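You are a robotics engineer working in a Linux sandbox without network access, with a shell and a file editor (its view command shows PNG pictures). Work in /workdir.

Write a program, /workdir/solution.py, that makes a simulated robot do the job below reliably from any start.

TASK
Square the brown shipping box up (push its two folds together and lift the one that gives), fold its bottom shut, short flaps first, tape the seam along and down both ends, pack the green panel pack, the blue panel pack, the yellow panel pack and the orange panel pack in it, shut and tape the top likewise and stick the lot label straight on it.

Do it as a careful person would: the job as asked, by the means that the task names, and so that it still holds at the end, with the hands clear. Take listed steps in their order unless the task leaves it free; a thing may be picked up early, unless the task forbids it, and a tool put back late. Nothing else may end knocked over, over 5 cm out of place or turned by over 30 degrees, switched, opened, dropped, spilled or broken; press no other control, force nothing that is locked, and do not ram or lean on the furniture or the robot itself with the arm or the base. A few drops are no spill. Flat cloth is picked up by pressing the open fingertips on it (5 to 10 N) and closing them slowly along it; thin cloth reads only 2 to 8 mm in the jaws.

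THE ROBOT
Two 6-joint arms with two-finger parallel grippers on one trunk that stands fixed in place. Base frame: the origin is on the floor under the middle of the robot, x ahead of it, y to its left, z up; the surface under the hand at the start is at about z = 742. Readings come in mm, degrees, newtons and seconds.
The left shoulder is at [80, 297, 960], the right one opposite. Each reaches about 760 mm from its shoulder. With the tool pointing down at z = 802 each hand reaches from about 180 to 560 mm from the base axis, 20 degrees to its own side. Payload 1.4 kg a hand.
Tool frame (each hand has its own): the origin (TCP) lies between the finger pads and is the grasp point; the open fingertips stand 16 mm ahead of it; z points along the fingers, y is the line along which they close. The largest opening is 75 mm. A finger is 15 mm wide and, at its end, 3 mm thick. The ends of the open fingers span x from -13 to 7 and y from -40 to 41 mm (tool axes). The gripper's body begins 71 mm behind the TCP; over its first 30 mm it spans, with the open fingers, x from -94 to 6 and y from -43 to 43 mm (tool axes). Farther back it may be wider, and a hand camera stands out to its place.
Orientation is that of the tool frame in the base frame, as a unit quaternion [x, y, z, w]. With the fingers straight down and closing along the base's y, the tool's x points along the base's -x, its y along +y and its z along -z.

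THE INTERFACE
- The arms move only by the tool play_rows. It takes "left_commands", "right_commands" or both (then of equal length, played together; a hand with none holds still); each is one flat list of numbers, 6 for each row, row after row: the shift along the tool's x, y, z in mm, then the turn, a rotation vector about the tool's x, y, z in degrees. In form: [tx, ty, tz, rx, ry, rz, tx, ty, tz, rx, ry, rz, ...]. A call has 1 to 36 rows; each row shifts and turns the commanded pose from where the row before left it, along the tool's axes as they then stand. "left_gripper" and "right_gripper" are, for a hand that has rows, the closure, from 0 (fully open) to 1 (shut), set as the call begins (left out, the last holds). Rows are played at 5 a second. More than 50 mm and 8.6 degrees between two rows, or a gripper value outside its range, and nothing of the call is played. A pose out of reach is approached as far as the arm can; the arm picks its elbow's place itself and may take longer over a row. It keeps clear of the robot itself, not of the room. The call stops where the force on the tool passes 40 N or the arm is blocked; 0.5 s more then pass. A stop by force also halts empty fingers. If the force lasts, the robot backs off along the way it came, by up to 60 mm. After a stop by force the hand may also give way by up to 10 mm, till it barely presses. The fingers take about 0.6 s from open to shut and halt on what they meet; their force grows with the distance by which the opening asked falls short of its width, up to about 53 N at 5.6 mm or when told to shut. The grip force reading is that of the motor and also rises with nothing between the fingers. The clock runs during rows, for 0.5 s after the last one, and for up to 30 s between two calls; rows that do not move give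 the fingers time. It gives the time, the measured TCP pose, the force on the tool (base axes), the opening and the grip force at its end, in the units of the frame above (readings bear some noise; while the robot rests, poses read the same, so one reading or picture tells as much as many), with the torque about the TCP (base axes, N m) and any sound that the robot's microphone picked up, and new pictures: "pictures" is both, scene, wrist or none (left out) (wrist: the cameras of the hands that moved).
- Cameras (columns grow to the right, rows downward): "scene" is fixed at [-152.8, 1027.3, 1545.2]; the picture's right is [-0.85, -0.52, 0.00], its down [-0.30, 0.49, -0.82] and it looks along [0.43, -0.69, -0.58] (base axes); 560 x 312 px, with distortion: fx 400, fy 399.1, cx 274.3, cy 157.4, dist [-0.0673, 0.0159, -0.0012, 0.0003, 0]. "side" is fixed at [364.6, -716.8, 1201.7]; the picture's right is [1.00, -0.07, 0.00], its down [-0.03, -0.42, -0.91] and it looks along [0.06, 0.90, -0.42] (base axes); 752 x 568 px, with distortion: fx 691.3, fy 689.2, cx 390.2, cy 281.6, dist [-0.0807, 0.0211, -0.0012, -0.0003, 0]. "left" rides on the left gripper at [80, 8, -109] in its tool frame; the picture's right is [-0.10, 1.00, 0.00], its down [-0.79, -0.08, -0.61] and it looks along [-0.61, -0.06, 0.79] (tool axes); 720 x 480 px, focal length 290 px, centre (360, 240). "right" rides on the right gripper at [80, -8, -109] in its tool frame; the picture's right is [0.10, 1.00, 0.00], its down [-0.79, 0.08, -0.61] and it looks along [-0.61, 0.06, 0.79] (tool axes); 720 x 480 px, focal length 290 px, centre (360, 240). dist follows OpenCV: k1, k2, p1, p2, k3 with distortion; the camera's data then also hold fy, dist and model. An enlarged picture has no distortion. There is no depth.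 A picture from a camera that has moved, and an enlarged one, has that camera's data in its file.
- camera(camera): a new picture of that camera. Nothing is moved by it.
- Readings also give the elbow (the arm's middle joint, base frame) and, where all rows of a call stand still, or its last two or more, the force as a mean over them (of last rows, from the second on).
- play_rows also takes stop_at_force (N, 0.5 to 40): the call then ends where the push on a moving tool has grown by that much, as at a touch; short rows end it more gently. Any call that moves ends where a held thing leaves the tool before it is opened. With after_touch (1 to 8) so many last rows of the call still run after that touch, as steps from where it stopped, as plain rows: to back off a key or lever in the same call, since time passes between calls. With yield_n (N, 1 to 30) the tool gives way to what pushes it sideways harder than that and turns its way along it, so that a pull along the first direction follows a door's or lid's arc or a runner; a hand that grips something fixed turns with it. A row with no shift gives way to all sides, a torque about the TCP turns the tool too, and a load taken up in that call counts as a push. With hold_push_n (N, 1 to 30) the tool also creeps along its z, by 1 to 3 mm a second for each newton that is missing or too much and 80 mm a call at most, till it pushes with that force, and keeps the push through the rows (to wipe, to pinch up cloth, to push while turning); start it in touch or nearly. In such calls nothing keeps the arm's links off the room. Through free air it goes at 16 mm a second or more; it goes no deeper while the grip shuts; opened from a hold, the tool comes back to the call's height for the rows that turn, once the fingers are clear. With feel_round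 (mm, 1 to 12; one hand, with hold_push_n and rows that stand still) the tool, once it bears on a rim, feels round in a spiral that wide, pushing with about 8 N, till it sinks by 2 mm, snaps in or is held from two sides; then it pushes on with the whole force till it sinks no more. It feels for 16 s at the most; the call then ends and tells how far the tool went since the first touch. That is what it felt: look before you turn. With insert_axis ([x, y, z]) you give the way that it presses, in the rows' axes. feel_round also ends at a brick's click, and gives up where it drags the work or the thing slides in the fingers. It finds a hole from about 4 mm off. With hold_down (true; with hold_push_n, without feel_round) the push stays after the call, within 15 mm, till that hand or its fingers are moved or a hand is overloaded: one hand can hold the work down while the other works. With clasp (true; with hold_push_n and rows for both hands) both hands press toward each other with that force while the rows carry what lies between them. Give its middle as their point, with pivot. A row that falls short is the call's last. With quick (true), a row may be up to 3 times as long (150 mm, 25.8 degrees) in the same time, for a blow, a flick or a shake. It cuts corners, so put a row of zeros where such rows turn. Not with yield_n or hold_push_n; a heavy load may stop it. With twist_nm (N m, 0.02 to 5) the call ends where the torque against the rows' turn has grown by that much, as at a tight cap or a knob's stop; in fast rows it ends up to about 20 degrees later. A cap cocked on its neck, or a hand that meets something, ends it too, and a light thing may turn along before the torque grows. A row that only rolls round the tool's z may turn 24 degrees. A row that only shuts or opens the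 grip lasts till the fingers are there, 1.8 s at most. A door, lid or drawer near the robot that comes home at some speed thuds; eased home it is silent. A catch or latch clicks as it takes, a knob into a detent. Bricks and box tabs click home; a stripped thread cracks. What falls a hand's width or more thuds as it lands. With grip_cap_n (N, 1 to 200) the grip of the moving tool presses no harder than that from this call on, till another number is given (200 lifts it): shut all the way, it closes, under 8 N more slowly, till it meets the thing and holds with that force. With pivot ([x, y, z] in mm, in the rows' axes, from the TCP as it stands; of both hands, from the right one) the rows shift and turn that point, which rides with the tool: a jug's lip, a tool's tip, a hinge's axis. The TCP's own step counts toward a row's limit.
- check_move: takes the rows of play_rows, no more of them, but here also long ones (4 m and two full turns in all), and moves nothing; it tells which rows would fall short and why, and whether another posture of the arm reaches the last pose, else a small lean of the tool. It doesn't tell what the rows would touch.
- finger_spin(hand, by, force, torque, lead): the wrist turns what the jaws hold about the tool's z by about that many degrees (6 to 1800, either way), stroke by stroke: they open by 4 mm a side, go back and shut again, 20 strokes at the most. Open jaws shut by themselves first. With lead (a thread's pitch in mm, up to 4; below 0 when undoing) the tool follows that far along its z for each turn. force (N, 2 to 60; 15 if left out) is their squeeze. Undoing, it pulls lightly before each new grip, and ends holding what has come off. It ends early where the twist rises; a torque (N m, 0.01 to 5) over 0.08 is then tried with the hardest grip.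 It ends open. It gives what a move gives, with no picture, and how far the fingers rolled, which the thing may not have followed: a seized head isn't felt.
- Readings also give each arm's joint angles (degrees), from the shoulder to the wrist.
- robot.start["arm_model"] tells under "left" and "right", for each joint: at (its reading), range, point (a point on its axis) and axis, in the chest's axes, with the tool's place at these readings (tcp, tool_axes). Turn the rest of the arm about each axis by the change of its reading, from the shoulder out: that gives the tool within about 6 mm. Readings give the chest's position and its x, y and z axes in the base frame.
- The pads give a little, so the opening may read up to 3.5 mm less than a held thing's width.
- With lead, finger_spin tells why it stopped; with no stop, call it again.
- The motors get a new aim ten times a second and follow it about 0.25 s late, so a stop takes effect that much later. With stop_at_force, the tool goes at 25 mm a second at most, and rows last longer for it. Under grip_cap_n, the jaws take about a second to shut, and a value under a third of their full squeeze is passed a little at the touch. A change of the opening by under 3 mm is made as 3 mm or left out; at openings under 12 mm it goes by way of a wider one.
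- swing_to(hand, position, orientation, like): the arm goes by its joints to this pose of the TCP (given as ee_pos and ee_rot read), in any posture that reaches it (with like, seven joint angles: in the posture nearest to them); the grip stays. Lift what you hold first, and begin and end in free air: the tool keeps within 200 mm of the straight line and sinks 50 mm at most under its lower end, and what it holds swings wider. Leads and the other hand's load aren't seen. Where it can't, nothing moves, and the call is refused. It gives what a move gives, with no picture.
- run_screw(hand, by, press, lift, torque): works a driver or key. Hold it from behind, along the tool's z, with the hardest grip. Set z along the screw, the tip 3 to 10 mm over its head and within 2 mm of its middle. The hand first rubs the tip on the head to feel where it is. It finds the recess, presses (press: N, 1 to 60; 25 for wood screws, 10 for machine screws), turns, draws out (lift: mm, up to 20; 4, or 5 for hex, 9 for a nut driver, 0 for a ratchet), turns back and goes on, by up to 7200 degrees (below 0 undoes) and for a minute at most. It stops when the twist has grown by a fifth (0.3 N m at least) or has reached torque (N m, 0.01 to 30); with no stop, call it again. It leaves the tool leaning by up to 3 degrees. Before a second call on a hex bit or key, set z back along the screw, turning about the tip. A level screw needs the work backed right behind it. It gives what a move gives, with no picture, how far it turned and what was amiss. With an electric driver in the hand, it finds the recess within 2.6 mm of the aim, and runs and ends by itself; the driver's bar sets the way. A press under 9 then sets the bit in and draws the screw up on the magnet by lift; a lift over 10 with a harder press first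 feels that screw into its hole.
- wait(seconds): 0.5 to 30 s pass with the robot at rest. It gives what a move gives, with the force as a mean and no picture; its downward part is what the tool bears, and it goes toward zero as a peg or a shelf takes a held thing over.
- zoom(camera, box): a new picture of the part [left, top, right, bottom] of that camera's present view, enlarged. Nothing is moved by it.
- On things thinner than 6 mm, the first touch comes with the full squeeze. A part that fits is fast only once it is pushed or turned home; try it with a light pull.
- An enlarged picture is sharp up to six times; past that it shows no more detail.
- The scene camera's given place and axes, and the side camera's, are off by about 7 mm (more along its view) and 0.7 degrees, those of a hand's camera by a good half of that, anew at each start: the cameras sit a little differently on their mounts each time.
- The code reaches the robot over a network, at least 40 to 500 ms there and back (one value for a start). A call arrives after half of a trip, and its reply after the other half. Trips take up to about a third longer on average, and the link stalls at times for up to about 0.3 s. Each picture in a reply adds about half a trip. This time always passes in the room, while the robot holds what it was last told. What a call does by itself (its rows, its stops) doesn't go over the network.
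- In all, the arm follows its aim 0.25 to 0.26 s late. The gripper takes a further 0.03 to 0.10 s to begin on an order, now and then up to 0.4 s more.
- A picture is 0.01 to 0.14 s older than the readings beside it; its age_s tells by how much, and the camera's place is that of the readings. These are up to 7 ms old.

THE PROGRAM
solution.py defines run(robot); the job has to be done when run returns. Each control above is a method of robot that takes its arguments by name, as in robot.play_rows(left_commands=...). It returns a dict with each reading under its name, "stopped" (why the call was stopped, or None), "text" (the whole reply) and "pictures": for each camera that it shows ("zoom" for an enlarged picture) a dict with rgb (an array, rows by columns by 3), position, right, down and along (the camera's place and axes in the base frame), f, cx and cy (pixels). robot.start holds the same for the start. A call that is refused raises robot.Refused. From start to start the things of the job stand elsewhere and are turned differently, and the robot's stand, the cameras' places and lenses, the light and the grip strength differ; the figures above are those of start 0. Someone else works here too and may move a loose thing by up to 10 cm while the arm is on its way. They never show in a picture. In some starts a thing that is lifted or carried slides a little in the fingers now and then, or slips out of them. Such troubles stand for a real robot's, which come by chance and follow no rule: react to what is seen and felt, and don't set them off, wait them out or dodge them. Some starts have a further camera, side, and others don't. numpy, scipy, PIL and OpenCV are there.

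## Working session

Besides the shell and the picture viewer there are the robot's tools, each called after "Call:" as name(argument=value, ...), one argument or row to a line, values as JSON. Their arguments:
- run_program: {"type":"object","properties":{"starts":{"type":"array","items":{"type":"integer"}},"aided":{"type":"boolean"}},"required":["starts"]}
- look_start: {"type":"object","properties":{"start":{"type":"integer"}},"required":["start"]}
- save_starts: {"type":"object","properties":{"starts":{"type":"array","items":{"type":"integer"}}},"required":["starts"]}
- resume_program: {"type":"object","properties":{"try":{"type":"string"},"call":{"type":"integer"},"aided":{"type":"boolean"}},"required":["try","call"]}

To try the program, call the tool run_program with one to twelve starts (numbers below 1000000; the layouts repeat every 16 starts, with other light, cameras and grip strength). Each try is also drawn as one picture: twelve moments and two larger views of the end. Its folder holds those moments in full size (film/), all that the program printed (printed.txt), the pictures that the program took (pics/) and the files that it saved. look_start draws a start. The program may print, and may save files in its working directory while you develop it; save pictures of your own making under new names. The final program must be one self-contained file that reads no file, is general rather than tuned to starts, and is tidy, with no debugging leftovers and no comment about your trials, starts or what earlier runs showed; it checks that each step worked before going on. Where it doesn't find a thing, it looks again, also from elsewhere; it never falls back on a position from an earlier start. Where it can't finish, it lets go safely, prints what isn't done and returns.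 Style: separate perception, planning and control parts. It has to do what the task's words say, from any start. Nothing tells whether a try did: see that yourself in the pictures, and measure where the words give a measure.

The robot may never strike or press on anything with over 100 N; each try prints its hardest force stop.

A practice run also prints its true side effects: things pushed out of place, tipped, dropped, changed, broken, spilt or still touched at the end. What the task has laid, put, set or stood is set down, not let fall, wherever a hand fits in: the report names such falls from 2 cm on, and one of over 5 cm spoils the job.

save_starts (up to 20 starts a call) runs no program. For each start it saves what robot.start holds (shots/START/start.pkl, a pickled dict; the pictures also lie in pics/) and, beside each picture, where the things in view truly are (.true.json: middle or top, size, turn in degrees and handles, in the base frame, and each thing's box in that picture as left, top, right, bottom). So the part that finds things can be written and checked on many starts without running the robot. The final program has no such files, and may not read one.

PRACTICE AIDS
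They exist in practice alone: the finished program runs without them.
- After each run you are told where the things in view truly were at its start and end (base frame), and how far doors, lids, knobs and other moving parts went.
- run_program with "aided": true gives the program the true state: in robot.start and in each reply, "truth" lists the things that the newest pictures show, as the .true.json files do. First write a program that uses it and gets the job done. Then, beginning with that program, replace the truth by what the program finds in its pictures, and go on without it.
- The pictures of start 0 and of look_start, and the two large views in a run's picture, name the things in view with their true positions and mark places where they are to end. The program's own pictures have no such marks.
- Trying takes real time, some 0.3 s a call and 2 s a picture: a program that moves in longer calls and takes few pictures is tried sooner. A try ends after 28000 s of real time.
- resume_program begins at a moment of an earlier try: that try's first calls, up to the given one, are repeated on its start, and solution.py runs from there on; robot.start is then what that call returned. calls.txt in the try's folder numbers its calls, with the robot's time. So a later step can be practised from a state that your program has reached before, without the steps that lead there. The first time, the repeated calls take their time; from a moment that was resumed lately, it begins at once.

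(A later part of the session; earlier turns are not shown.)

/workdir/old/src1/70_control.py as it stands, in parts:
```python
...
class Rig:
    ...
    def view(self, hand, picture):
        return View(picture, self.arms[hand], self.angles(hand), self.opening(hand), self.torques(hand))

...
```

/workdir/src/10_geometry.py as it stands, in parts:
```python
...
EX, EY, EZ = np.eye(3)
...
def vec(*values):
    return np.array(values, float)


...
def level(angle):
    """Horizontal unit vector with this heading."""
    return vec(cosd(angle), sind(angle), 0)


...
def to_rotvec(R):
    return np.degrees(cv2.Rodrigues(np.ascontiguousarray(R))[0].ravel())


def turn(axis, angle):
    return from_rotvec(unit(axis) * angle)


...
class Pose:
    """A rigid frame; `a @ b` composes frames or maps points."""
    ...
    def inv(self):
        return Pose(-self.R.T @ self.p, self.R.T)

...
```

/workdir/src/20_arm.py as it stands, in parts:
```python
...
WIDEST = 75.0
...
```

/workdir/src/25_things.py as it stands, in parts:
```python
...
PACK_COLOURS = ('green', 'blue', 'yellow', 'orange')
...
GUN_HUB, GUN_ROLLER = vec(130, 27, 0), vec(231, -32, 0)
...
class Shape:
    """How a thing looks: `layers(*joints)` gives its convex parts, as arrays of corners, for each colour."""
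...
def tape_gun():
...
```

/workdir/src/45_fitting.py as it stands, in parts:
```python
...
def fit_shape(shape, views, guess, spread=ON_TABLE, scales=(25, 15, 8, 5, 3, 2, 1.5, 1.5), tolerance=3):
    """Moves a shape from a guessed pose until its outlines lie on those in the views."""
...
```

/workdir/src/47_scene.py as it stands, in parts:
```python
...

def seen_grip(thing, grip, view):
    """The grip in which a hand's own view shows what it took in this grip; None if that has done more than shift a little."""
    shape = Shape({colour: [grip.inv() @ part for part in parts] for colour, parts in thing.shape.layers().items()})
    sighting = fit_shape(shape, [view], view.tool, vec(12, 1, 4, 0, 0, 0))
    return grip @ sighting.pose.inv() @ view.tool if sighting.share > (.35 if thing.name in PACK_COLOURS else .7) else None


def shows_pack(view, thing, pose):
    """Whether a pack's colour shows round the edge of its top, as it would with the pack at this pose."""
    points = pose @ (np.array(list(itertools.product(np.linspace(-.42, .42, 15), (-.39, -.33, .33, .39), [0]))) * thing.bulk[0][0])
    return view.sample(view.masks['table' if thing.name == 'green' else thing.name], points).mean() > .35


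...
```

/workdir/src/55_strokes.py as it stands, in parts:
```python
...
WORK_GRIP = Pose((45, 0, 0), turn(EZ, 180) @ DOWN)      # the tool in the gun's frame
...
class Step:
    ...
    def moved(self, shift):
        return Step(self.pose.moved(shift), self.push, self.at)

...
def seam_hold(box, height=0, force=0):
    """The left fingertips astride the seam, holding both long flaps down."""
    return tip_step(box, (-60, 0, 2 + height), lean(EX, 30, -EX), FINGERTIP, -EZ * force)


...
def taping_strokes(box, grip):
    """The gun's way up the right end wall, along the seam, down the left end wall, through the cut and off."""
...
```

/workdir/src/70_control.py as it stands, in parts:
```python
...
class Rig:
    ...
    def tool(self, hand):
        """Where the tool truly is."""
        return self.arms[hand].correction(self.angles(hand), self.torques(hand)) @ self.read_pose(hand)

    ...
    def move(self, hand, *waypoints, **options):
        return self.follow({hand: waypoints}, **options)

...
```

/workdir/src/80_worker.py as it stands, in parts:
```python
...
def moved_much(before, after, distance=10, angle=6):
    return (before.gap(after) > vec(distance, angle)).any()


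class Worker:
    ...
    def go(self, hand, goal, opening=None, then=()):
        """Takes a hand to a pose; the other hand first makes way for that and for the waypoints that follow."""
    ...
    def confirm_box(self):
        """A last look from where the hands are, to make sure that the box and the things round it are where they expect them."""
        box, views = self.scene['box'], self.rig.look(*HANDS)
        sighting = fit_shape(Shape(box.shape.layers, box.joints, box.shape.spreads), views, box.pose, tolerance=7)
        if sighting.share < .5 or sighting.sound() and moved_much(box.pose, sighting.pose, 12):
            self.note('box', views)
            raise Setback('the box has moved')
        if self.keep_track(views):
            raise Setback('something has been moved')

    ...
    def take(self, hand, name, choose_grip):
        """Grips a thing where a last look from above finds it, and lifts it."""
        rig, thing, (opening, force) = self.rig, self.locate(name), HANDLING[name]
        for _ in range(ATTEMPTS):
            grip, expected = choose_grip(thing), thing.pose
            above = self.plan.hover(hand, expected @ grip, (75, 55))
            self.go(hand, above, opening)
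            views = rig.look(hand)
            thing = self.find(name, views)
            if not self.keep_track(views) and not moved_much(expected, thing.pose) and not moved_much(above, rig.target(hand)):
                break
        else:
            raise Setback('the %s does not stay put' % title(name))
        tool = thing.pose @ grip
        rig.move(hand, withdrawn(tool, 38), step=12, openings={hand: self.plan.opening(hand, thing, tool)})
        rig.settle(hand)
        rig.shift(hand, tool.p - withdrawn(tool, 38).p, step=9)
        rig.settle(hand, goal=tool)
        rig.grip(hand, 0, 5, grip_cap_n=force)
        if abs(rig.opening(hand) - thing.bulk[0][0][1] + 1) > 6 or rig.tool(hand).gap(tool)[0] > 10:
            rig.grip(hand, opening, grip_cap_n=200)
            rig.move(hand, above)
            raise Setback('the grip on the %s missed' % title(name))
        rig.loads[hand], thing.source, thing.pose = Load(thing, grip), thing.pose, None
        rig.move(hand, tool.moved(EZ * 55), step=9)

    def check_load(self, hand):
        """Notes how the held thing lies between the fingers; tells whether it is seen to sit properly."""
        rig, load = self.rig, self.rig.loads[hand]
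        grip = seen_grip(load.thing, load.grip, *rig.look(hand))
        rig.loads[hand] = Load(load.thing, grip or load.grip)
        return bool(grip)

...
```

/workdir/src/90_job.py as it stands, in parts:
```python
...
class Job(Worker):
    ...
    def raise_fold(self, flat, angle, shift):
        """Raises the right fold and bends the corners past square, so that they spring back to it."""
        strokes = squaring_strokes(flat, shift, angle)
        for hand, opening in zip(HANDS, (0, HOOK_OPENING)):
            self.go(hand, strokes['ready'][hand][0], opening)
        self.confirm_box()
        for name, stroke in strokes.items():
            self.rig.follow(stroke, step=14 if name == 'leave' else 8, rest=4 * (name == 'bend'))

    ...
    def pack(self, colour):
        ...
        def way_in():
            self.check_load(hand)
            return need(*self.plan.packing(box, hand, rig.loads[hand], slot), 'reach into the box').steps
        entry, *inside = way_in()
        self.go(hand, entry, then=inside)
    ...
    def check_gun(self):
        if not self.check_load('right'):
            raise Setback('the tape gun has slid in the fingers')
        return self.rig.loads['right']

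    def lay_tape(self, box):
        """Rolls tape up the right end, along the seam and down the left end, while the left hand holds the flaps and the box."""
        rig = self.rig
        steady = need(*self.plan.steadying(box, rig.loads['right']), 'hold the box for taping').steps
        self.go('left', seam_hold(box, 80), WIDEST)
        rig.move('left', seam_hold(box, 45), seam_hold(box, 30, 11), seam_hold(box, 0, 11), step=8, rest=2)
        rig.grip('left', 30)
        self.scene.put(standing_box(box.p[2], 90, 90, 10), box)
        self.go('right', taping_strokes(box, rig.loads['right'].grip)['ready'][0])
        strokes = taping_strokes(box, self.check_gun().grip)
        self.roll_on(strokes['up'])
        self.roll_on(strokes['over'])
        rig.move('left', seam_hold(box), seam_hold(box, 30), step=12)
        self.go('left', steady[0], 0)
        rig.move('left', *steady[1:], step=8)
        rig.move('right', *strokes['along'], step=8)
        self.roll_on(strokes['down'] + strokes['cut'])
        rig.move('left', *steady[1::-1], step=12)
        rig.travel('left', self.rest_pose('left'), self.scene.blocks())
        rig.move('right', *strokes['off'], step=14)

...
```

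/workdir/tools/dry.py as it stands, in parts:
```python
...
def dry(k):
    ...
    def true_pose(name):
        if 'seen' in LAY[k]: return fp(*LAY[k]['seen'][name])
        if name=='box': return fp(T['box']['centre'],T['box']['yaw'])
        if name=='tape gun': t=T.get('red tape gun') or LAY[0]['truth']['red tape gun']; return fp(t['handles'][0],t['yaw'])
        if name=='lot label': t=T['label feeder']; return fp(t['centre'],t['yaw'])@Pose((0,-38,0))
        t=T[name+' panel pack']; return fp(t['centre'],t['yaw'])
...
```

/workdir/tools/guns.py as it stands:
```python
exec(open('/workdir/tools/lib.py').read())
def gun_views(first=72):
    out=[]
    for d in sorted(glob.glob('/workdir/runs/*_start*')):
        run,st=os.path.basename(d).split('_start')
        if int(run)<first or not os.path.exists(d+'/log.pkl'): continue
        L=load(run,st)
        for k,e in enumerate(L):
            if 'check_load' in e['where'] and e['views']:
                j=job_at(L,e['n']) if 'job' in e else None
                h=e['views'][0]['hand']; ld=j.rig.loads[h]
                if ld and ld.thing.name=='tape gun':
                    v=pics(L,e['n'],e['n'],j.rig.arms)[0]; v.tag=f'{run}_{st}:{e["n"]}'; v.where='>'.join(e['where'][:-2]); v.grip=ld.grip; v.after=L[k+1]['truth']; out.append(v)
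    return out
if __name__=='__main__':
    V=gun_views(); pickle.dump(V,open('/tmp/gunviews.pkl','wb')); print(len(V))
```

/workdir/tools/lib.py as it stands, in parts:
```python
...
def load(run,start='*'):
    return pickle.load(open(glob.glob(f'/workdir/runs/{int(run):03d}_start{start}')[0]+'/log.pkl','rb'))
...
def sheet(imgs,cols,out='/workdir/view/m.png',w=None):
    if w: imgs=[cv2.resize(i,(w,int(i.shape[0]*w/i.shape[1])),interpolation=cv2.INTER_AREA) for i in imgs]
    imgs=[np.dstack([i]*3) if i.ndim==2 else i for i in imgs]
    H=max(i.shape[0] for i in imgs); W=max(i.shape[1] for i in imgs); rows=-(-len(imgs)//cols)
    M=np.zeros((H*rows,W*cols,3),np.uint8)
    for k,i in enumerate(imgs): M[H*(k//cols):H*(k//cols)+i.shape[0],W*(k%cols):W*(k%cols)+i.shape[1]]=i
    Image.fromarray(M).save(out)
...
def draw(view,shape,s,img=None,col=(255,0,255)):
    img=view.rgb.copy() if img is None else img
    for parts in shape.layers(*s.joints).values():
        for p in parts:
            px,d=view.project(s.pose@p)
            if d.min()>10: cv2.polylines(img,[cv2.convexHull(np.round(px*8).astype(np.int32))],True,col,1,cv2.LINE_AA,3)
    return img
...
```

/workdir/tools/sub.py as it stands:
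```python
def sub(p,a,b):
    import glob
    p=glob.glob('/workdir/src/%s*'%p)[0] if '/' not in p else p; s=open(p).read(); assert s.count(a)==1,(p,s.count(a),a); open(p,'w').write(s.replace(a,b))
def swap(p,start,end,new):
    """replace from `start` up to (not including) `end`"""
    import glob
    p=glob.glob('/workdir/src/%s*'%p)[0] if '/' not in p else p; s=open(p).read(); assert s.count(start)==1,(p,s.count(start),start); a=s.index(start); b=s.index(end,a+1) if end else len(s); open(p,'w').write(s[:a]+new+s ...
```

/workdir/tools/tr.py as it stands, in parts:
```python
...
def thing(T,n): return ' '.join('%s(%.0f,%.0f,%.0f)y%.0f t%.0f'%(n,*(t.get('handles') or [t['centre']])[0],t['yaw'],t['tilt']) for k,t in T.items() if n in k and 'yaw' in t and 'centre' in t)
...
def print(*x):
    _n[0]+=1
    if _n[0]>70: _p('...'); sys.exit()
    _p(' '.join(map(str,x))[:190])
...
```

```bash
cd /workdir && cat > /tmp/a.py <<'E'
exec(open('/workdir/tools/lib.py').read())
V=pickle.load(open('/tmp/gunviews.pkl','rb')); thing=tape_gun()
imgs=[]
for v in V:
    grip=WORK_GRIP if v.grip.R[0,0]>0 else Pose((15,0,0),v.grip.R)
    shape = Shape({colour: [grip.inv() @ part for part in parts] for colour, parts in thing.shape.layers().items()})
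    s=max((fit_shape(shape,[v],v.tool@Pose((dx,0,0),turn(EY,a)),vec(12,1,4,0,10,0)) for a in (0,-12,12) for dx in (0,)),key=lambda s:s.share*s.length**.2)
    s0=fit_shape(shape,[v],v.tool,vec(12,1,4,0,0,0))
    d=v.tool.inv()@s.pose; d0=v.tool.inv()@s0.pose
    t=v.after.get('red tape gun')
    # truth: handle and centre in the tool frame
    tr=(v.tool.inv()@np.array(t['handles'][0]),v.tool.inv()@np.array(t['centre'])) if t and t.get('handles') else None
    big=np.abs(d.p).max()>4 or abs(to_rotvec(d.R)[1])>3
    if big or v is V[3]:
        print(v.tag,v.where[-14:],'W' if grip is WORK_GRIP else 'C',d.p,'ry %.1f'%to_rotvec(d.R)[1],'%.2f'%s.share,'|',d0.p,'%.2f'%s0.share,'|',*(grip@x for x in tr or ()))
        im=draw(v,shape,s); cv2.putText(im,v.tag,(5,470),0,1,(255,255,0),2); imgs.append(im)
sheet(imgs[:20],5,w=360)
E
python3 /tmp/a.py
```

```text
072_64:70 n_gun>set_down C [-0.1 -0.1 -1.6] ry -4.4 1.00 | [-0.8  0.  -1.5] 1.00 | [5.  2.  1.3] [97.8 19.9  1.2]
072_71:278 n_gun>set_down C [ 3.4 -0.2 -0.6] ry -4.7 1.00 | [ 3.7 -0.4 -0.9] 0.89 | [-3.  -2.   0.6] [90.4 16.4 -0.2]
072_71:321 tape>set_down W [ 1.   0.1 -1.9] ry -0.1 0.93 | [ 1.1  0.1 -1.9] 0.93 | [ 4.1 -0.7  3.1] [96.9 16.4  2.2]
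072_71:561 tape>lay_tape W [-5.4 -0.2 -3. ] ry -6.7 1.00 | [-1.  0.  0.] 0.93 | [-1.1 -0.3  1.2] [92.  18.6 -0.1]
072_71:579 tape>set_down W [-2.1  0.1 -2.3] ry -3.6 1.00 | [ 0.2  0.2 -0.9] 0.93 | [ 1.6 -0.5  0.2] [95.3 16.1 -0.1]
072_71:601 n_gun>set_down C [ 1.7 -0.2 -1.2] ry -4.7 1.00 | [ 1.8 -0.3 -0.8] 0.88 | [ 0.8 -0.5  0.6] [93.9 17.2  0.6]
072_75:195 n_gun>set_down C [ 3.6 -0.1 -1.3] ry 3.5 0.87 | [ 3.3 -0.  -2.1] 0.87 | [1.1 0.9 0.2] [94.8 18.1  0.2]
072_75:536 n_gun>set_down C [ 4.  -0.2 -0.4] ry 5.8 0.83 | [ 3.2 -0.1 -1.2] 0.87 | [-1.4  0.2  2.4] [92.7 18.8  2.4]
072_78:180 n_gun>set_down C [ 3.7 -0.2 -0.4] ry -6.2 1.00 | [ 4.   0.1 -1.9] 1.00 | [-9.7 -1.1  3. ] [83.5 16.9  1. ]
072_78:461 tape>lay_tape W [ 1.2 -0.1 -1.2] ry 3.7 0.90 | [-1.7 -0.1 -2. ] 0.90 | [ 2.3 -3.2  5.5] [95.7 14.4  4.2]
072_78:479 tape>set_down W [ 2.4  0.1 -0.8] ry 3.9 0.85 | [-0.1  0.  -2.6] 0.90 | [-3.1 -1.4  3.5] [90.5 15.9  3.3]
072_78:500 n_gun>set_down C [ 3.8  0.2 -1.2] ry 3.8 1.00 | [ 4.3  0.2 -0.1] 1.00 | [-3.6  5.5 -0. ] [90.6 22.5  2.2]
073_69:201 tape>lay_tape W [-5.2 -0.  -2.6] ry -7.5 1.00 | [-0.5  0.1  0.1] 0.93 | [0.4 1.6 5. ] [93.7 19.8  2.8]
073_69:219 tape>set_down W [-2.4  0.1 -1.7] ry -5.4 1.00 | [ 1.1  0.4 -0.8] 0.93 | [ 1.5 -2.6  0.8] [94.9 13.9  0.3]
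073_69:497 tape>lay_tape W [-4.5 -0.1 -2.5] ry -6.1 1.00 | [-0.7  0.1 -0.4] 0.92 | [0.4 2.1 3.5] [93.6 20.5  2.4]
073_72:171 n_gun>set_down C [ 3.2 -0.  -1.3] ry -3.2 1.00 | [ 3.6 -0.1 -1.4] 0.89 | [ 2.3 -4.   0. ] [95.7 14.6 -0.4]
073_72:197 tape>lay_tape W [-4.4  0.  -3. ] ry -6.3 0.94 | [-0.5 -0.1 -1.1] 1.00 | [3.2 1.4 4.3] [96.5 19.7  2.6]
073_72:434 tape>lay_tape W [ 0.7  0.1 -0.9] ry 3.2 0.93 | [-1.  -0.1 -2.6] 0.93 | [2.2 2.4 4.9] [95.6 19.9  3.4]
073_72:452 tape>set_down W [ 6.7 -0.   0.5] ry -10.8 1.00 | [11.7 -0.   0.7] 0.88 | [12.9 -3.7 10.4] [102.5  14.4 -14.9]
073_79:179 n_gun>set_down C [ 4.2 -0.3 -0.5] ry -10.2 0.89 | [ 4.8 -0.1 -1.9] 0.90 | [-1.8  2.   2. ] [91.6 19.5  1.6]
073_79:205 tape>lay_tape W [-3.6  0.1 -3. ] ry -3.3 0.93 | [-0.9  0.1 -2.4] 0.93 | [ 0.2 -3.6  5. ] [93.5 14.8  3.1]
073_79:223 tape>set_down W [-3.8  0.1 -2.7] ry -4.6 0.87 | [-0.5  0.2 -1.8] 0.93 | [3.8 2.3 1.8] [97.6 19.3  2.2]
073_79:482 tape>set_down W [ 2.4 -0.3 -0.1] ry 5.3 0.83 | [-1.1 -0.1 -2.6] 0.85 | [4.5 2.  0. ] [97.4 19.9  4.1]
073_80:160 n_gun>set_down C [-0.3  0.1 -2. ] ry -6.0 1.00 | [-0.3 -0.1 -0.8] 1.00 | [4.7 2.2 1.3] [98.2 20.5  1.1]
073_80:183 tape>lay_tape W [-3.4  0.2 -3.1] ry -6.0 1.00 | [-0.2  0.2  0.5] 0.94 | [-1.4  3.6  1.6] [91.9 22.   1.4]
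073_80:446 tape>lay_tape W [-5.8 -0.1 -2.9] ry -6.4 1.00 | [-1.5  0.1 -0.4] 0.93 | [-2.4  4.6  1.6] [91.  22.4  0.6]
073_80:463 cover>set_down W [-2.5  0.2 -1.6] ry -4.0 1.00 | [-0.2  0.5  0.5] 0.94 | [4.  2.4 0.8] [97.5 20.1  0.1]
073_80:493 tape>lay_tape W [-5.8  0.1 -2.9] ry -5.9 1.00 | [-2.1 -0.  -0.4] 0.93 | [-3.   4.5  1.8] [90.3 22.2  1.3]
073_80:541 tape>lay_tape W [-4.3  0.  -3. ] ry -5.6 1.00 | [-0.8 -0.  -0.2] 0.93 | [-2.   3.5  2.2] [91.2 22.   0.9]
073_80:558 tape>set_down W [-1.6  0.2 -1.8] ry -4.0 1.00 | [0.8 0.5 0.1] 0.94 | [5.7 3.  1.6] [99.3 20.5  1.4]
073_80:580 n_gun>set_down C [ 1.4 -0.  -1.2] ry -4.3 1.00 | [ 1.4 -0.1 -0.7] 1.00 | [ 1.6 -6.2  1.4] [94.9 12.7  1.5]
073_94:180 n_gun>set_down C [ 5.8 -0.  -0.7] ry 9.0 1.00 | [ 6.3  0.1 -0.9] 0.89 | [-10.1  -0.9  -3.6] [ 81.2  16.7 -22.5]
073_94:205 tape>lay_tape W [0.2 0.1 1.8] ry -12.3 0.79 | [7.  0.1 0.4] 0.61 | [ -6.3  -4.5 -22.7] [ 84.9  12.6 -42.3]
073_94:225 cover>set_down W [-0.4  0.2  1.2] ry -10.4 0.61 | [ 3.7 -0.1 -0.1] 0.42 | [-18.7  -2.4 -11.5] [ 67.2  15.  -49.8]
073_94:253 tape>lay_tape W [-0.6  0.  -0.8] ry 3.0 0.93 | [-2.2  0.1 -3.2] 0.93 | [ 0.8 -4.3  3. ] [94.  14.2  2.2]
073_94:271 tape>set_down W [1.6 0.3 0.4] ry 4.3 0.80 | [-0.9  0.2 -2.8] 0.93 | [-5.6 -1.3  0.3] [87.8 16.1  0.1]
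073_94:559 tape>lay_tape W [ 6.2  0.1 -0.2] ry 0.3 0.93 | [ 6.1  0.1 -0.4] 0.93 | [ 8.9 -4.   5.2] [102.2  14.    0.4]
073_94:576 tape>set_down W [ 8.9 -0.  -2.5] ry 1.0 0.93 | [ 7.9 -0.1 -1.8] 0.93 | [ 4.1 -1.7  3.2] [97.1 16.1 -0.1]
073_94:621 cover>set_down W [2.  0.2 0.6] ry 4.9 0.80 | [-1.   0.1 -2.6] 0.93 | [-3.9 -1.3  1.2] [89.  16.4  0.7]
073_94:648 cover>set_down W [10.6  0.1  4.3] ry -12.3 0.94 | [11.4 -0.2  0.9] 0.50 | [ 2.9 -1.8  5.2] [ 88.7  17.  -31.1]
075_81:195 n_gun>set_down C [ 0.6 -0.1 -1.5] ry -4.6 1.00 | [ 0.5 -0.1 -0.8] 1.00 | [ 4.7 -2.3 -0.6] [97.9 15.6 -1. ]
075_81:213 >firm_gun_grip W [-1.   0.  -1.6] ry -3.3 1.00 | [ 1.5  0.1 -1.3] 0.94 | [ 4.3 -1.3 -0.8] [97.6 16.7 -1. ]
075_81:223 >firm_gun_grip W [-0.   0.2 -1.1] ry -4.9 1.00 | [2.9 0.2 1.6] 0.93 | [ 1.1 -0.8  3. ] [93.3 17.9 -4. ]
075_81:486 tape>set_down W [ 0.2  0.2 -1.5] ry -5.4 0.93 | [3.4 0.1 0.6] 0.93 | [ 6.2 -1.6  3. ] [100.2  15.7  -1.4]
075_81:511 n_gun>set_down C [ 2.7 -0.1 -0.7] ry -7.8 1.00 | [ 2.9 -0.3 -1.2] 1.00 | [ 2.6 -0.5  0.5] [96.  17.2  0.7]
075_82:52 n_gun>set_down C [ 2.7 -0.2  0.2] ry 8.8 0.88 | [ 3.3  0.1 -2. ] 0.87 | [-2.7  0.9  1.7] [90.4 17.5  2. ]
075_86:198 n_gun>set_down C [ 0.1 -0.2  0.8] ry 7.4 1.00 | [1.  0.3 0.4] 0.99 | [-0.6  2.6  0.3] [94.  20.2 -1.4]
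075_86:470 >firm_gun_grip W [-5.2 -0.  -3.2] ry -5.7 1.00 | [-1.9  0.1  0.1] 0.92 | [-3.  -0.8  2. ] [90.3 17.5 -0.4]
075_86:519 n_gun>set_down C [ 1.1  0.4 -1.4] ry -4.1 1.00 | [ 1.5  0.2 -1.1] 0.88 | [ 2.8 -2.1 -1.5] [96.2 15.1  0.1]
075_89:318 >firm_gun_grip W [ 4.2 -0.2 -0.5] ry 0.2 1.00 | [ 4.1 -0.2 -0.7] 1.00 | [7.6 1.  6. ] [100.8  19.6   7.8]
075_89:335 tape>set_down W [ 9.3  0.1 -0.1] ry -1.0 0.91 | [9.7 0.2 0.1] 0.91 | [12.4  1.1  2.9] [105.8  18.   -0.2]
075_89:566 >firm_gun_grip W [-5.3 -0.3 -2.3] ry -7.6 1.00 | [-0.9 -0.3 -0.3] 0.92 | [0.3 2.4 4.7] [93.6 20.7  2.6]
075_89:607 n_gun>set_down C [ 0.1 -0.  -1.8] ry -4.8 1.00 | [ 0.4 -0.1 -1.2] 1.00 | [ 3.  -3.6  1. ] [96.1 13.6  1.6]
075_92:204 n_gun>set_down C [ 2.   0.1 -1.2] ry -4.5 1.00 | [ 2.2  0.1 -1.1] 0.88 | [-0.2 -1.7  0.4] [93.3 16.2 -0.1]
075_92:231 >firm_gun_grip W [-5.8  0.1 -3.3] ry -7.4 0.94 | [-1.   0.1 -0.9] 0.93 | [-0.9 -0.1  5.6] [92.4 18.6  4.1]
075_92:483 >firm_gun_grip W [11.4 -0.   2.4] ry -15.2 0.45 | [-6.2 -0.2 -0.1] 0.16 | [20.  -0.6  1.6] [ 91.5  15.3 -58.4]
075_92:493 >firm_gun_grip W [13.5  0.   3.1] ry -16.1 0.45 | [-6.1 -0.1 -0.2] 0.16 | [18.7  1.5  2.5] [ 92.3  18.4 -53.8]
075_92:530 >firm_gun_grip W [-6.2 -0.2 -4. ] ry -7.0 0.94 | [-1.6  0.  -2. ] 0.93 | [-1.9  0.2  5.7] [91.3 18.6  3.9]
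075_92:548 tape>set_down W [ 7.8  0.2 -0.7] ry -0.5 1.00 | [7.9 0.2 0.3] 1.00 | [ 8.3 -1.1  4.8] [101.5  16.4   0.9]
075_92:573 n_gun>set_down C [-0.4 -0.4  0.5] ry 5.6 1.00 | [ 0.1 -0.2 -0.8] 0.88 | [ 1.7 -3.3  1.9] [95.  14.9  1.8]
075_93:190 n_gun>set_down C [ 4.1 -0.2 -0. ] ry -8.5 0.93 | [ 4.7  0.1 -1.9] 0.89 | [-6.2  1.6  2.5] [86.7 20.3  0.6]
075_93:208 >firm_gun_grip W [ 0.2 -0.   0.3] ry -10.8 0.24 | [-0.3 -0.1  0.3] 0.21 | [11.5 -0.8  0.7] [-81.1 -19.1  -2.6]
075_93:218 >firm_gun_grip W [-0.2  0.   0.2] ry -10.7 0.25 | [-0.4  0.  -0. ] 0.15 | [ 7.2 -2.8  3.7] [-86.1 -20.5   1.4]
075_93:223 cover>set_down W [-0.1 -0.   0.2] ry -11.3 0.24 | [-0.4  0.  -0. ] 0.15 | [12.9 -1.8 -1.2] [-80.9 -20.   -6.7]
075_93:245 >firm_gun_grip W [-2.9 -0.1 -3. ] ry -3.1 0.93 | [-0.7 -0.1 -2.6] 0.93 | [-0.5  0.4  0.5] [93.4 18.7  0.9]
075_93:272 tape>set_down W [-3.5  0.1 -2.3] ry -3.3 0.93 | [-0.8  0.2 -2.4] 0.93 | [-1.6  2.5  0.4] [91.6 19.6  1.3]
075_93:507 >firm_gun_grip W [ 0.7 -0.2 -0.7] ry 3.6 0.85 | [-1.5 -0.2 -3.1] 0.93 | [-1.5  0.5  1.3] [92.5 18.9  2. ]
075_93:533 tape>set_down W [-5.1  0.1 -2.9] ry -4.6 0.87 | [-1.5  0.1 -3. ] 0.93 | [-2.1  2.4  1.4] [91.2 19.6  1.2]
081_84:305 tape>check_gun W [ 2.4 -0.  -1. ] ry -11.9 1.00 | [8.8 0.3 1.8] 0.94 | [ 1.9 -5.   8.6] [93.8 15.  -7.2]
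081_84:315 cover>set_down W [10.2  0.3  3.2] ry -17.5 0.69 | [-5.3  0.  -0.2] 0.09 | [17.1 -2.4 13.5] [ 96.9  15.8 -34.9]
```

View /workdir/view/m.png

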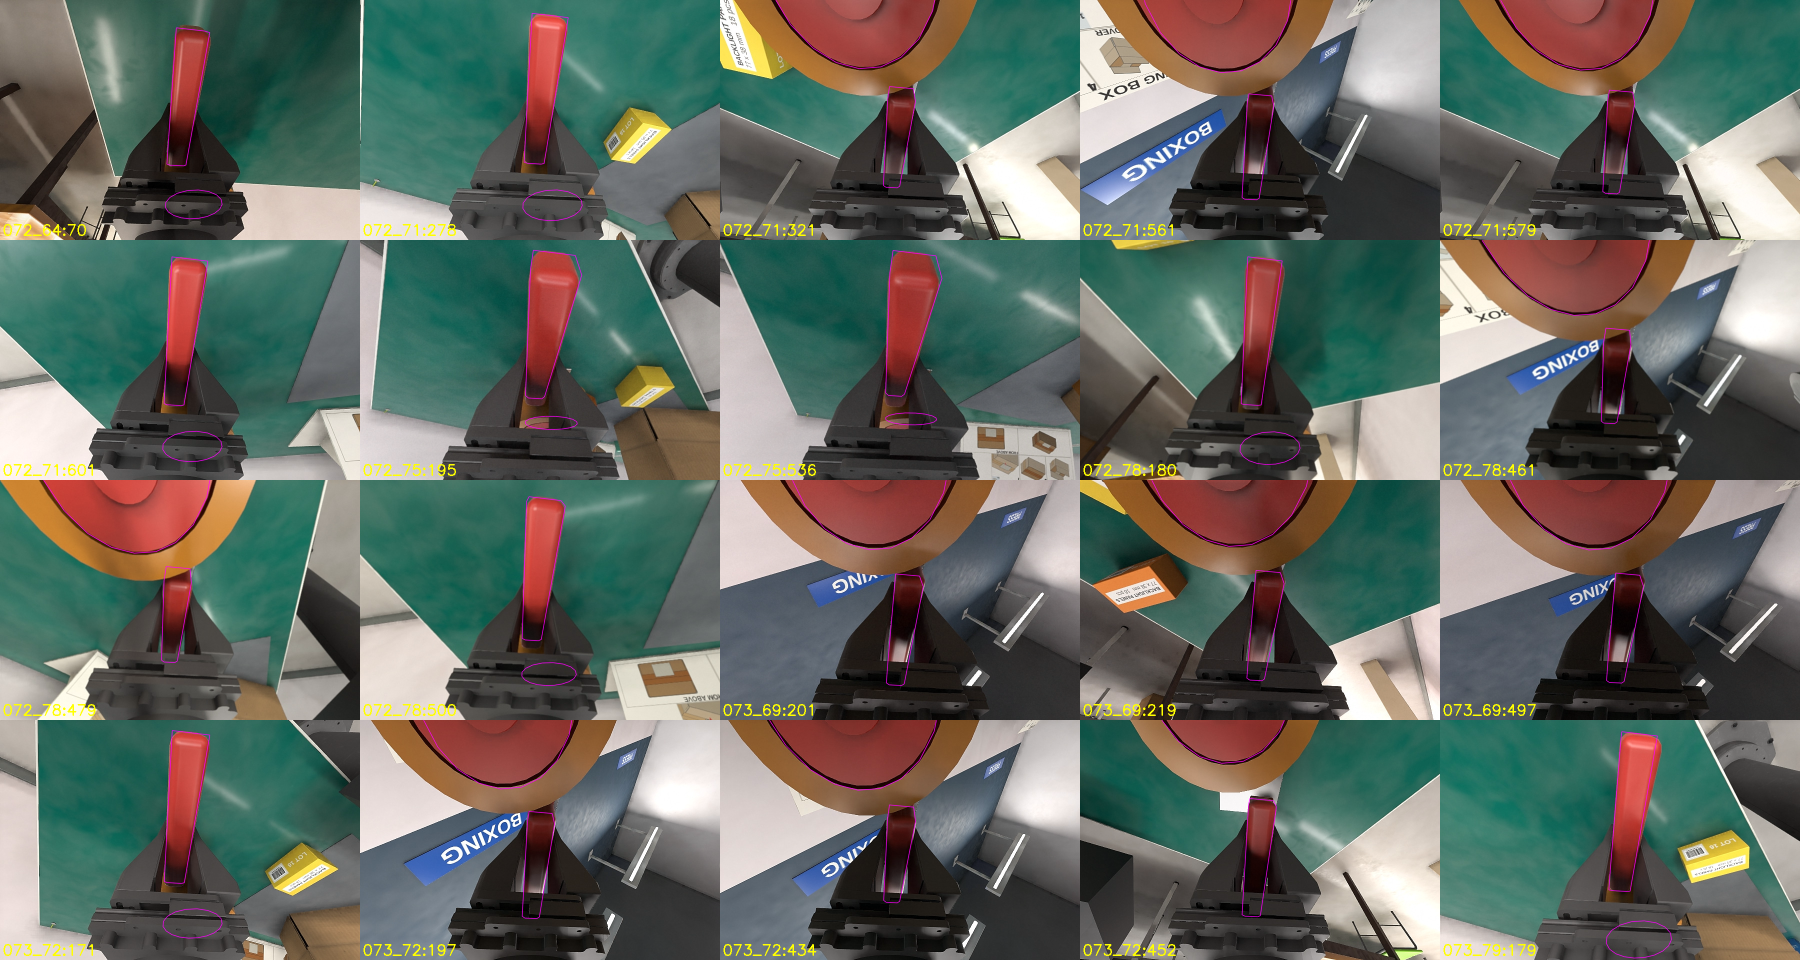

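```bash
cd /workdir && cat > /tmp/a.py <<'E'
exec(open('/workdir/tools/lib.py').read())
V=pickle.load(open('/tmp/gunviews.pkl','rb')); thing=tape_gun()
imgs=[]; rows=[]
for v in V:
    if v.grip.R[0,0]<0: continue
    grip=WORK_GRIP
    shape = Shape({'red': [np.array([36*level(a) for a in range(0,360,10)])]})
    hub=v.tool@grip.inv()@Pose(GUN_HUB+24*EZ)
    s=fit_shape(shape,[v],hub,vec(20,3,20,0,0,0))
    d=(hub.inv()@s.pose).p
    t=v.after.get('red tape gun')
    a,b=(grip@(v.tool.inv()@np.array(x)) for x in (t['handles'][0],t['centre']))
    piv=np.degrees(np.arctan2(b[2]-a[2],b[0]-a[0]))
    if np.abs(d-(0,0,1)).max()>3.5 or abs(piv)>3 or s.share<.95: print(v.tag,d,'%.2f'%s.share,'piv %.1f'%piv,a)
    else: rows.append((*d,piv))
rows=np.array(rows); print(len(rows),rows.mean(0),rows.std(0),rows.min(0),rows.max(0))
E
python3 /tmp/a.py
```

```text
072_75:239 [ 3.3 -0.8  5.1] 1.00 piv 0.4 [6.3 1.4 2. ]
072_75:514 [ 3.9 -0.8  4.4] 1.00 piv -0.1 [7.1 1.8 1.8]
072_78:204 [ 2.3 -0.2  6.3] 1.00 piv -1.0 [ 2.8 -3.9  4.1]
072_78:222 [ 2.9 -0.9  5.8] 1.00 piv -0.1 [-3.6 -1.2  1.2]
072_78:461 [ 1.8 -0.5  8.3] 1.00 piv -0.8 [ 2.3 -3.2  5.5]
072_78:479 [ 2.6 -0.8  7.6] 1.00 piv -0.1 [-3.1 -1.4  3.5]
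073_72:215 [ 3.4 -0.6  5.5] 1.00 piv 0.2 [ 8.3 -3.4  0.8]
073_72:452 [11.3 -0.1 -9.3] 1.00 piv -15.7 [12.9 -3.7 10.4]
073_79:482 [1.4 0.2 6.9] 1.00 piv 2.5 [4.5 2.  0. ]
073_79:553 [3.5 0.1 5. ] 1.00 piv 0.1 [5.  1.4 2.9]
073_94:205 [  0.8   0.1 -25.3] 0.73 piv -12.1 [ -6.3  -4.5 -22.7]
073_94:225 [  1.    0.3 -14.6] 0.49 piv -24.1 [-18.7  -2.4 -11.5]
073_94:253 [-0.4  0.2  5.1] 1.00 piv -0.4 [ 0.8 -4.3  3. ]
073_94:271 [ 1.4 -0.8  6.2] 1.00 piv -0.1 [-5.6 -1.3  0.3]
073_94:559 [ 7.2 -0.2  2.1] 1.00 piv -2.9 [ 8.9 -4.   5.2]
073_94:576 [9.2 0.  4. ] 1.00 piv -2.0 [ 4.1 -1.7  3.2]
073_94:621 [ 1.4 -0.6  6.5] 1.00 piv -0.3 [-3.9 -1.3  1.2]
073_94:648 [ 13.8  -0.8 -21.7] 1.00 piv -22.9 [ 2.9 -1.8  5.2]
075_81:223 [ 2.7 -0.4 -3.3] 1.00 piv -4.3 [ 1.1 -0.8  3. ]
075_81:241 [ 3.9 -0.6 -2.6] 1.00 piv -3.4 [ 5.9 -1.6  0.9]
075_81:486 [ 4.2 -0.4  0.3] 1.00 piv -2.7 [ 6.2 -1.6  3. ]
075_89:318 [4.8 0.6 1.7] 1.00 piv 1.1 [7.6 1.  6. ]
075_89:335 [ 9.9 -0.  -1.4] 1.00 piv -1.9 [12.4  1.1  2.9]
075_92:483 [-0.7 -0.8 -1.6] 0.10 piv -40.0 [20.  -0.6  1.6]
075_92:493 [-0.8 -0.9 -0.5] 0.10 piv -37.4 [18.7  1.5  2.5]
075_92:498 [-2.2 -0.7 -1.4] 0.10 piv -20.0 [21.2 -1.1 -6.5]
075_92:548 [ 8.5 -0.4  0.1] 1.00 piv -2.4 [ 8.3 -1.1  4.8]
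075_93:208 [-13.1  -0.6   5.3] 0.08 piv -178.0 [11.5 -0.8  0.7]
075_93:218 [-13.3  -0.6   5.5] 0.08 piv -178.6 [ 7.2 -2.8  3.7]
075_93:223 [-13.9  -0.6   4.2] 0.08 piv -176.6 [12.9 -1.8 -1.2]
075_93:272 [ 0.8 -0.7  4.9] 1.00 piv 0.5 [-1.6  2.5  0.4]
075_93:507 [0.1 0.2 5.4] 1.00 piv 0.4 [-1.5  0.5  1.3]
075_93:516 [-0.8  0.5  5.8] 1.00 piv -0.3 [-1.1 -2.1  4.4]
075_93:533 [ 0.3 -0.5  5.8] 1.00 piv -0.2 [-2.1  2.4  1.4]
081_84:305 [  6.8   0.1 -10.8] 1.00 piv -9.8 [ 1.9 -5.   8.6]
081_84:315 [ 16.1  -0.9 -13.6] 0.69 piv -31.2 [17.1 -2.4 13.5]
54 [ 1.  -0.2  1.9 -0.5] [1.1 0.4 1.6 0.6] [-1.5 -1.1 -1.7 -2. ] [3.  0.5 4.5 0.5]
```

```bash
cd /workdir && cat > /tmp/e.py <<'E'
exec(open('/workdir/tools/sub.py').read())
swap('47','def seen_grip(','def shows_pack(','''def seen_grip(thing, grip, view):
    """The grip in which a hand's own view shows what it held in this grip; None if that is askew, or if the gun droops."""
    nearest = {colour: [max((grip.inv() @ part for part in parts), key=lambda part: part[:, 0].mean())]
               for colour, parts in thing.shape.layers().items()}
    is_pack = thing.name in PACK_COLOURS
    sighting = fit_shape(Shape(nearest), [view], view.tool, vec(12, 1, 4 if is_pack else 10, 0, 0, 0))
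    shift = view.tool.inv() @ sighting.pose
    return grip @ shift.inv() if (sighting.share > .35 if is_pack else sighting.share > .7 and shift.p[2] < 5) else None


''')
sub('80',"""        rig.move(hand, tool.moved(EZ * 55), step=9)
""","""        self.check_load(hand)
        rig.move(hand, tool.moved(EZ * 55), step=9)
""")
sub('80',"moved_much(box.pose, sighting.pose, 12)","moved_much(box.pose, sighting.pose, 18, 8)")
sub('90',"""        self.go('left', seam_hold(box, 80), WIDEST)
""","""        self.go('right', taping_strokes(box, rig.loads['right'].grip)['ready'][0])
        self.check_gun()
        self.go('left', seam_hold(box, 80), WIDEST)
""")
sub('90',"""        self.go('right', taping_strokes(box, rig.loads['right'].grip)['ready'][0])
        strokes =""","""        strokes =""")
E
python3 /tmp/e.py; cat tools/sub.py; cat > /tmp/a.py <<'E'
exec(open('/workdir/tools/lib.py').read())
V=pickle.load(open('/tmp/gunviews.pkl','rb')); thing=tape_gun()
for kind in (1,-1):
  rows=[]
  for v in V:
    if v.grip.R[0,0]*kind<0: continue
    grip=WORK_GRIP if kind>0 else Pose((15,0,0),v.grip.R)
    g=seen_grip(thing,grip,v)
    t=v.after.get('red tape gun')
    a,b=(grip@(v.tool.inv()@np.array(x)) for x in (t['handles'][0],t['centre']))
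    piv=np.degrees(np.arctan2(b[2]-a[2],b[0]-a[0]))
    if not g or abs(piv)>3: print(v.tag,g and g.p,'piv %.1f'%piv)
    else: rows.append((*(g.p-grip.p),*(g.p-grip.p+a)))
  rows=np.array(rows); print(len(rows),rows.mean(0),rows.std(0),rows.min(0),rows.max(0))
E
python3 /tmp/a.py
```

```text
def sub(p,a,b):
    import glob
    p=glob.glob('/workdir/src/%s*'%p)[0] if '/' not in p else p; s=open(p).read(); assert s.count(a)==1,(p,s.count(a),a); open(p,'w').write(s.replace(a,b))
def swap(p,start,end,new):
    """replace from `start` up to (not including) `end`"""
    import glob
    p=glob.glob('/workdir/src/%s*'%p)[0] if '/' not in p else p; s=open(p).read(); assert s.count(start)==1,(p,s.count(start),start); a=s.index(start); b=s.index(end,a+1) if end else len(s); open(p,'w').write(s[:a]+new+s[b:])
073_72:452 None piv -15.7
073_94:205 None piv -12.1
073_94:225 None piv -24.1
073_94:648 None piv -22.9
075_81:223 [42.4  0.3  2.6] piv -4.3
075_81:241 [41.7  0.3  3. ] piv -3.4
075_92:483 None piv -40.0
075_92:493 None piv -37.4
075_92:498 None piv -20.0
075_93:208 None piv -178.0
075_93:218 None piv -178.6
075_93:223 None piv -176.6
081_84:305 None piv -9.8
081_84:315 None piv -31.2
76 [-1.   0.1 -2.2  1.   0.1  0.2] [2.1 0.2 2.  2.6 2.1 2.5] [-9.6 -0.2 -6.6 -5.7 -4.2 -6.4] [1.9 0.5 1.6 6.5 4.8 5.3]
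073_94:180 [21.4 -0.  -1.6] piv -11.7
25 [ 1.9  0.2 -2.9  2.3 -0.6 -2.1] [1.9 0.2 2.  2.6 2.5 2.1] [-0.7 -0.3 -6.8 -5.6 -6.1 -5.9] [4.6 0.5 2.6 5.8 5.3 4.4]
```

```bash
cd /workdir && cat tools/dry_patch.py && cat tools/dryall.sh && ./build.py && time tools/dryall.sh 2>&1 | tail -40
```

```text
moved_to=lambda *a:None
shows_pack=lambda *a:True
flattened_label=lambda l,v,e:e
tape_contrasts=lambda *a:np.full(11,.15)
#!/bin/bash
# dry-run layouts in two processes
L=${@:-0 1 2 3 4 5 6 7 8 9 10 11 12 13 14 15}
echo $L | tr ' ' '\n' | OMP_NUM_THREADS=1 OPENBLAS_NUM_THREADS=1 xargs -P2 -I{} sh -c 'python3 /workdir/tools/dry.py {} > /tmp/dry_{}.txt 2>&1'
for k in $L; do cat /tmp/dry_$k.txt | cut -c1-150 | awk '{k=$0; sub(/^\[[0-9]+\]/,"",k); if(!(k in s)){s[k]=1; print}}' | grep -v "persist:\|^\[[0-9]*\] \['" | tail -9; done
   cpu 32
== layout 3
[452] reached step 15 t 1110.8
   cpu 28
== layout 4
[473] reached step 15 t 1103.1
   cpu 28
== layout 5
[461] reached step 15 t 1086.9
   cpu 23
== layout 6
[451] reached step 15 t 1076.3
   cpu 25
== layout 7
[505] reached step 15 t 1184.7
   cpu 31
== layout 8
[446] reached step 15 t 1067.6
   cpu 24
== layout 9
[480] reached step 15 t 1119.8
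   cpu 25
== layout 10
[483] reached step 15 t 1128.3
   cpu 24
== layout 11
[480] reached step 15 t 1117.8
   cpu 25
== layout 12
[447] reached step 15 t 1069.3
   cpu 21
== layout 13
[452] reached step 15 t 1084.4
   cpu 26
== layout 14
[466] reached step 15 t 1096.4
   cpu 22
== layout 15
[449] reached step 15 t 1060.7
   cpu 20
real	3m32.794s
user	6m46.870s
sys	0m2.011s
```

```bash
cd /workdir && head -20 /tmp/dry_0.txt /tmp/dry_1.txt /tmp/dry_2.txt | cut -c1-150
```

```text
==> /tmp/dry_0.txt <==
== layout 0
[432] reached step 15 t 1039.6
   cpu 24

==> /tmp/dry_1.txt <==
== layout 1
[451] reached step 15 t 1087.1
   cpu 26

==> /tmp/dry_2.txt <==
== layout 2
[458] reached step 15 t 1107.4
   cpu 32
```

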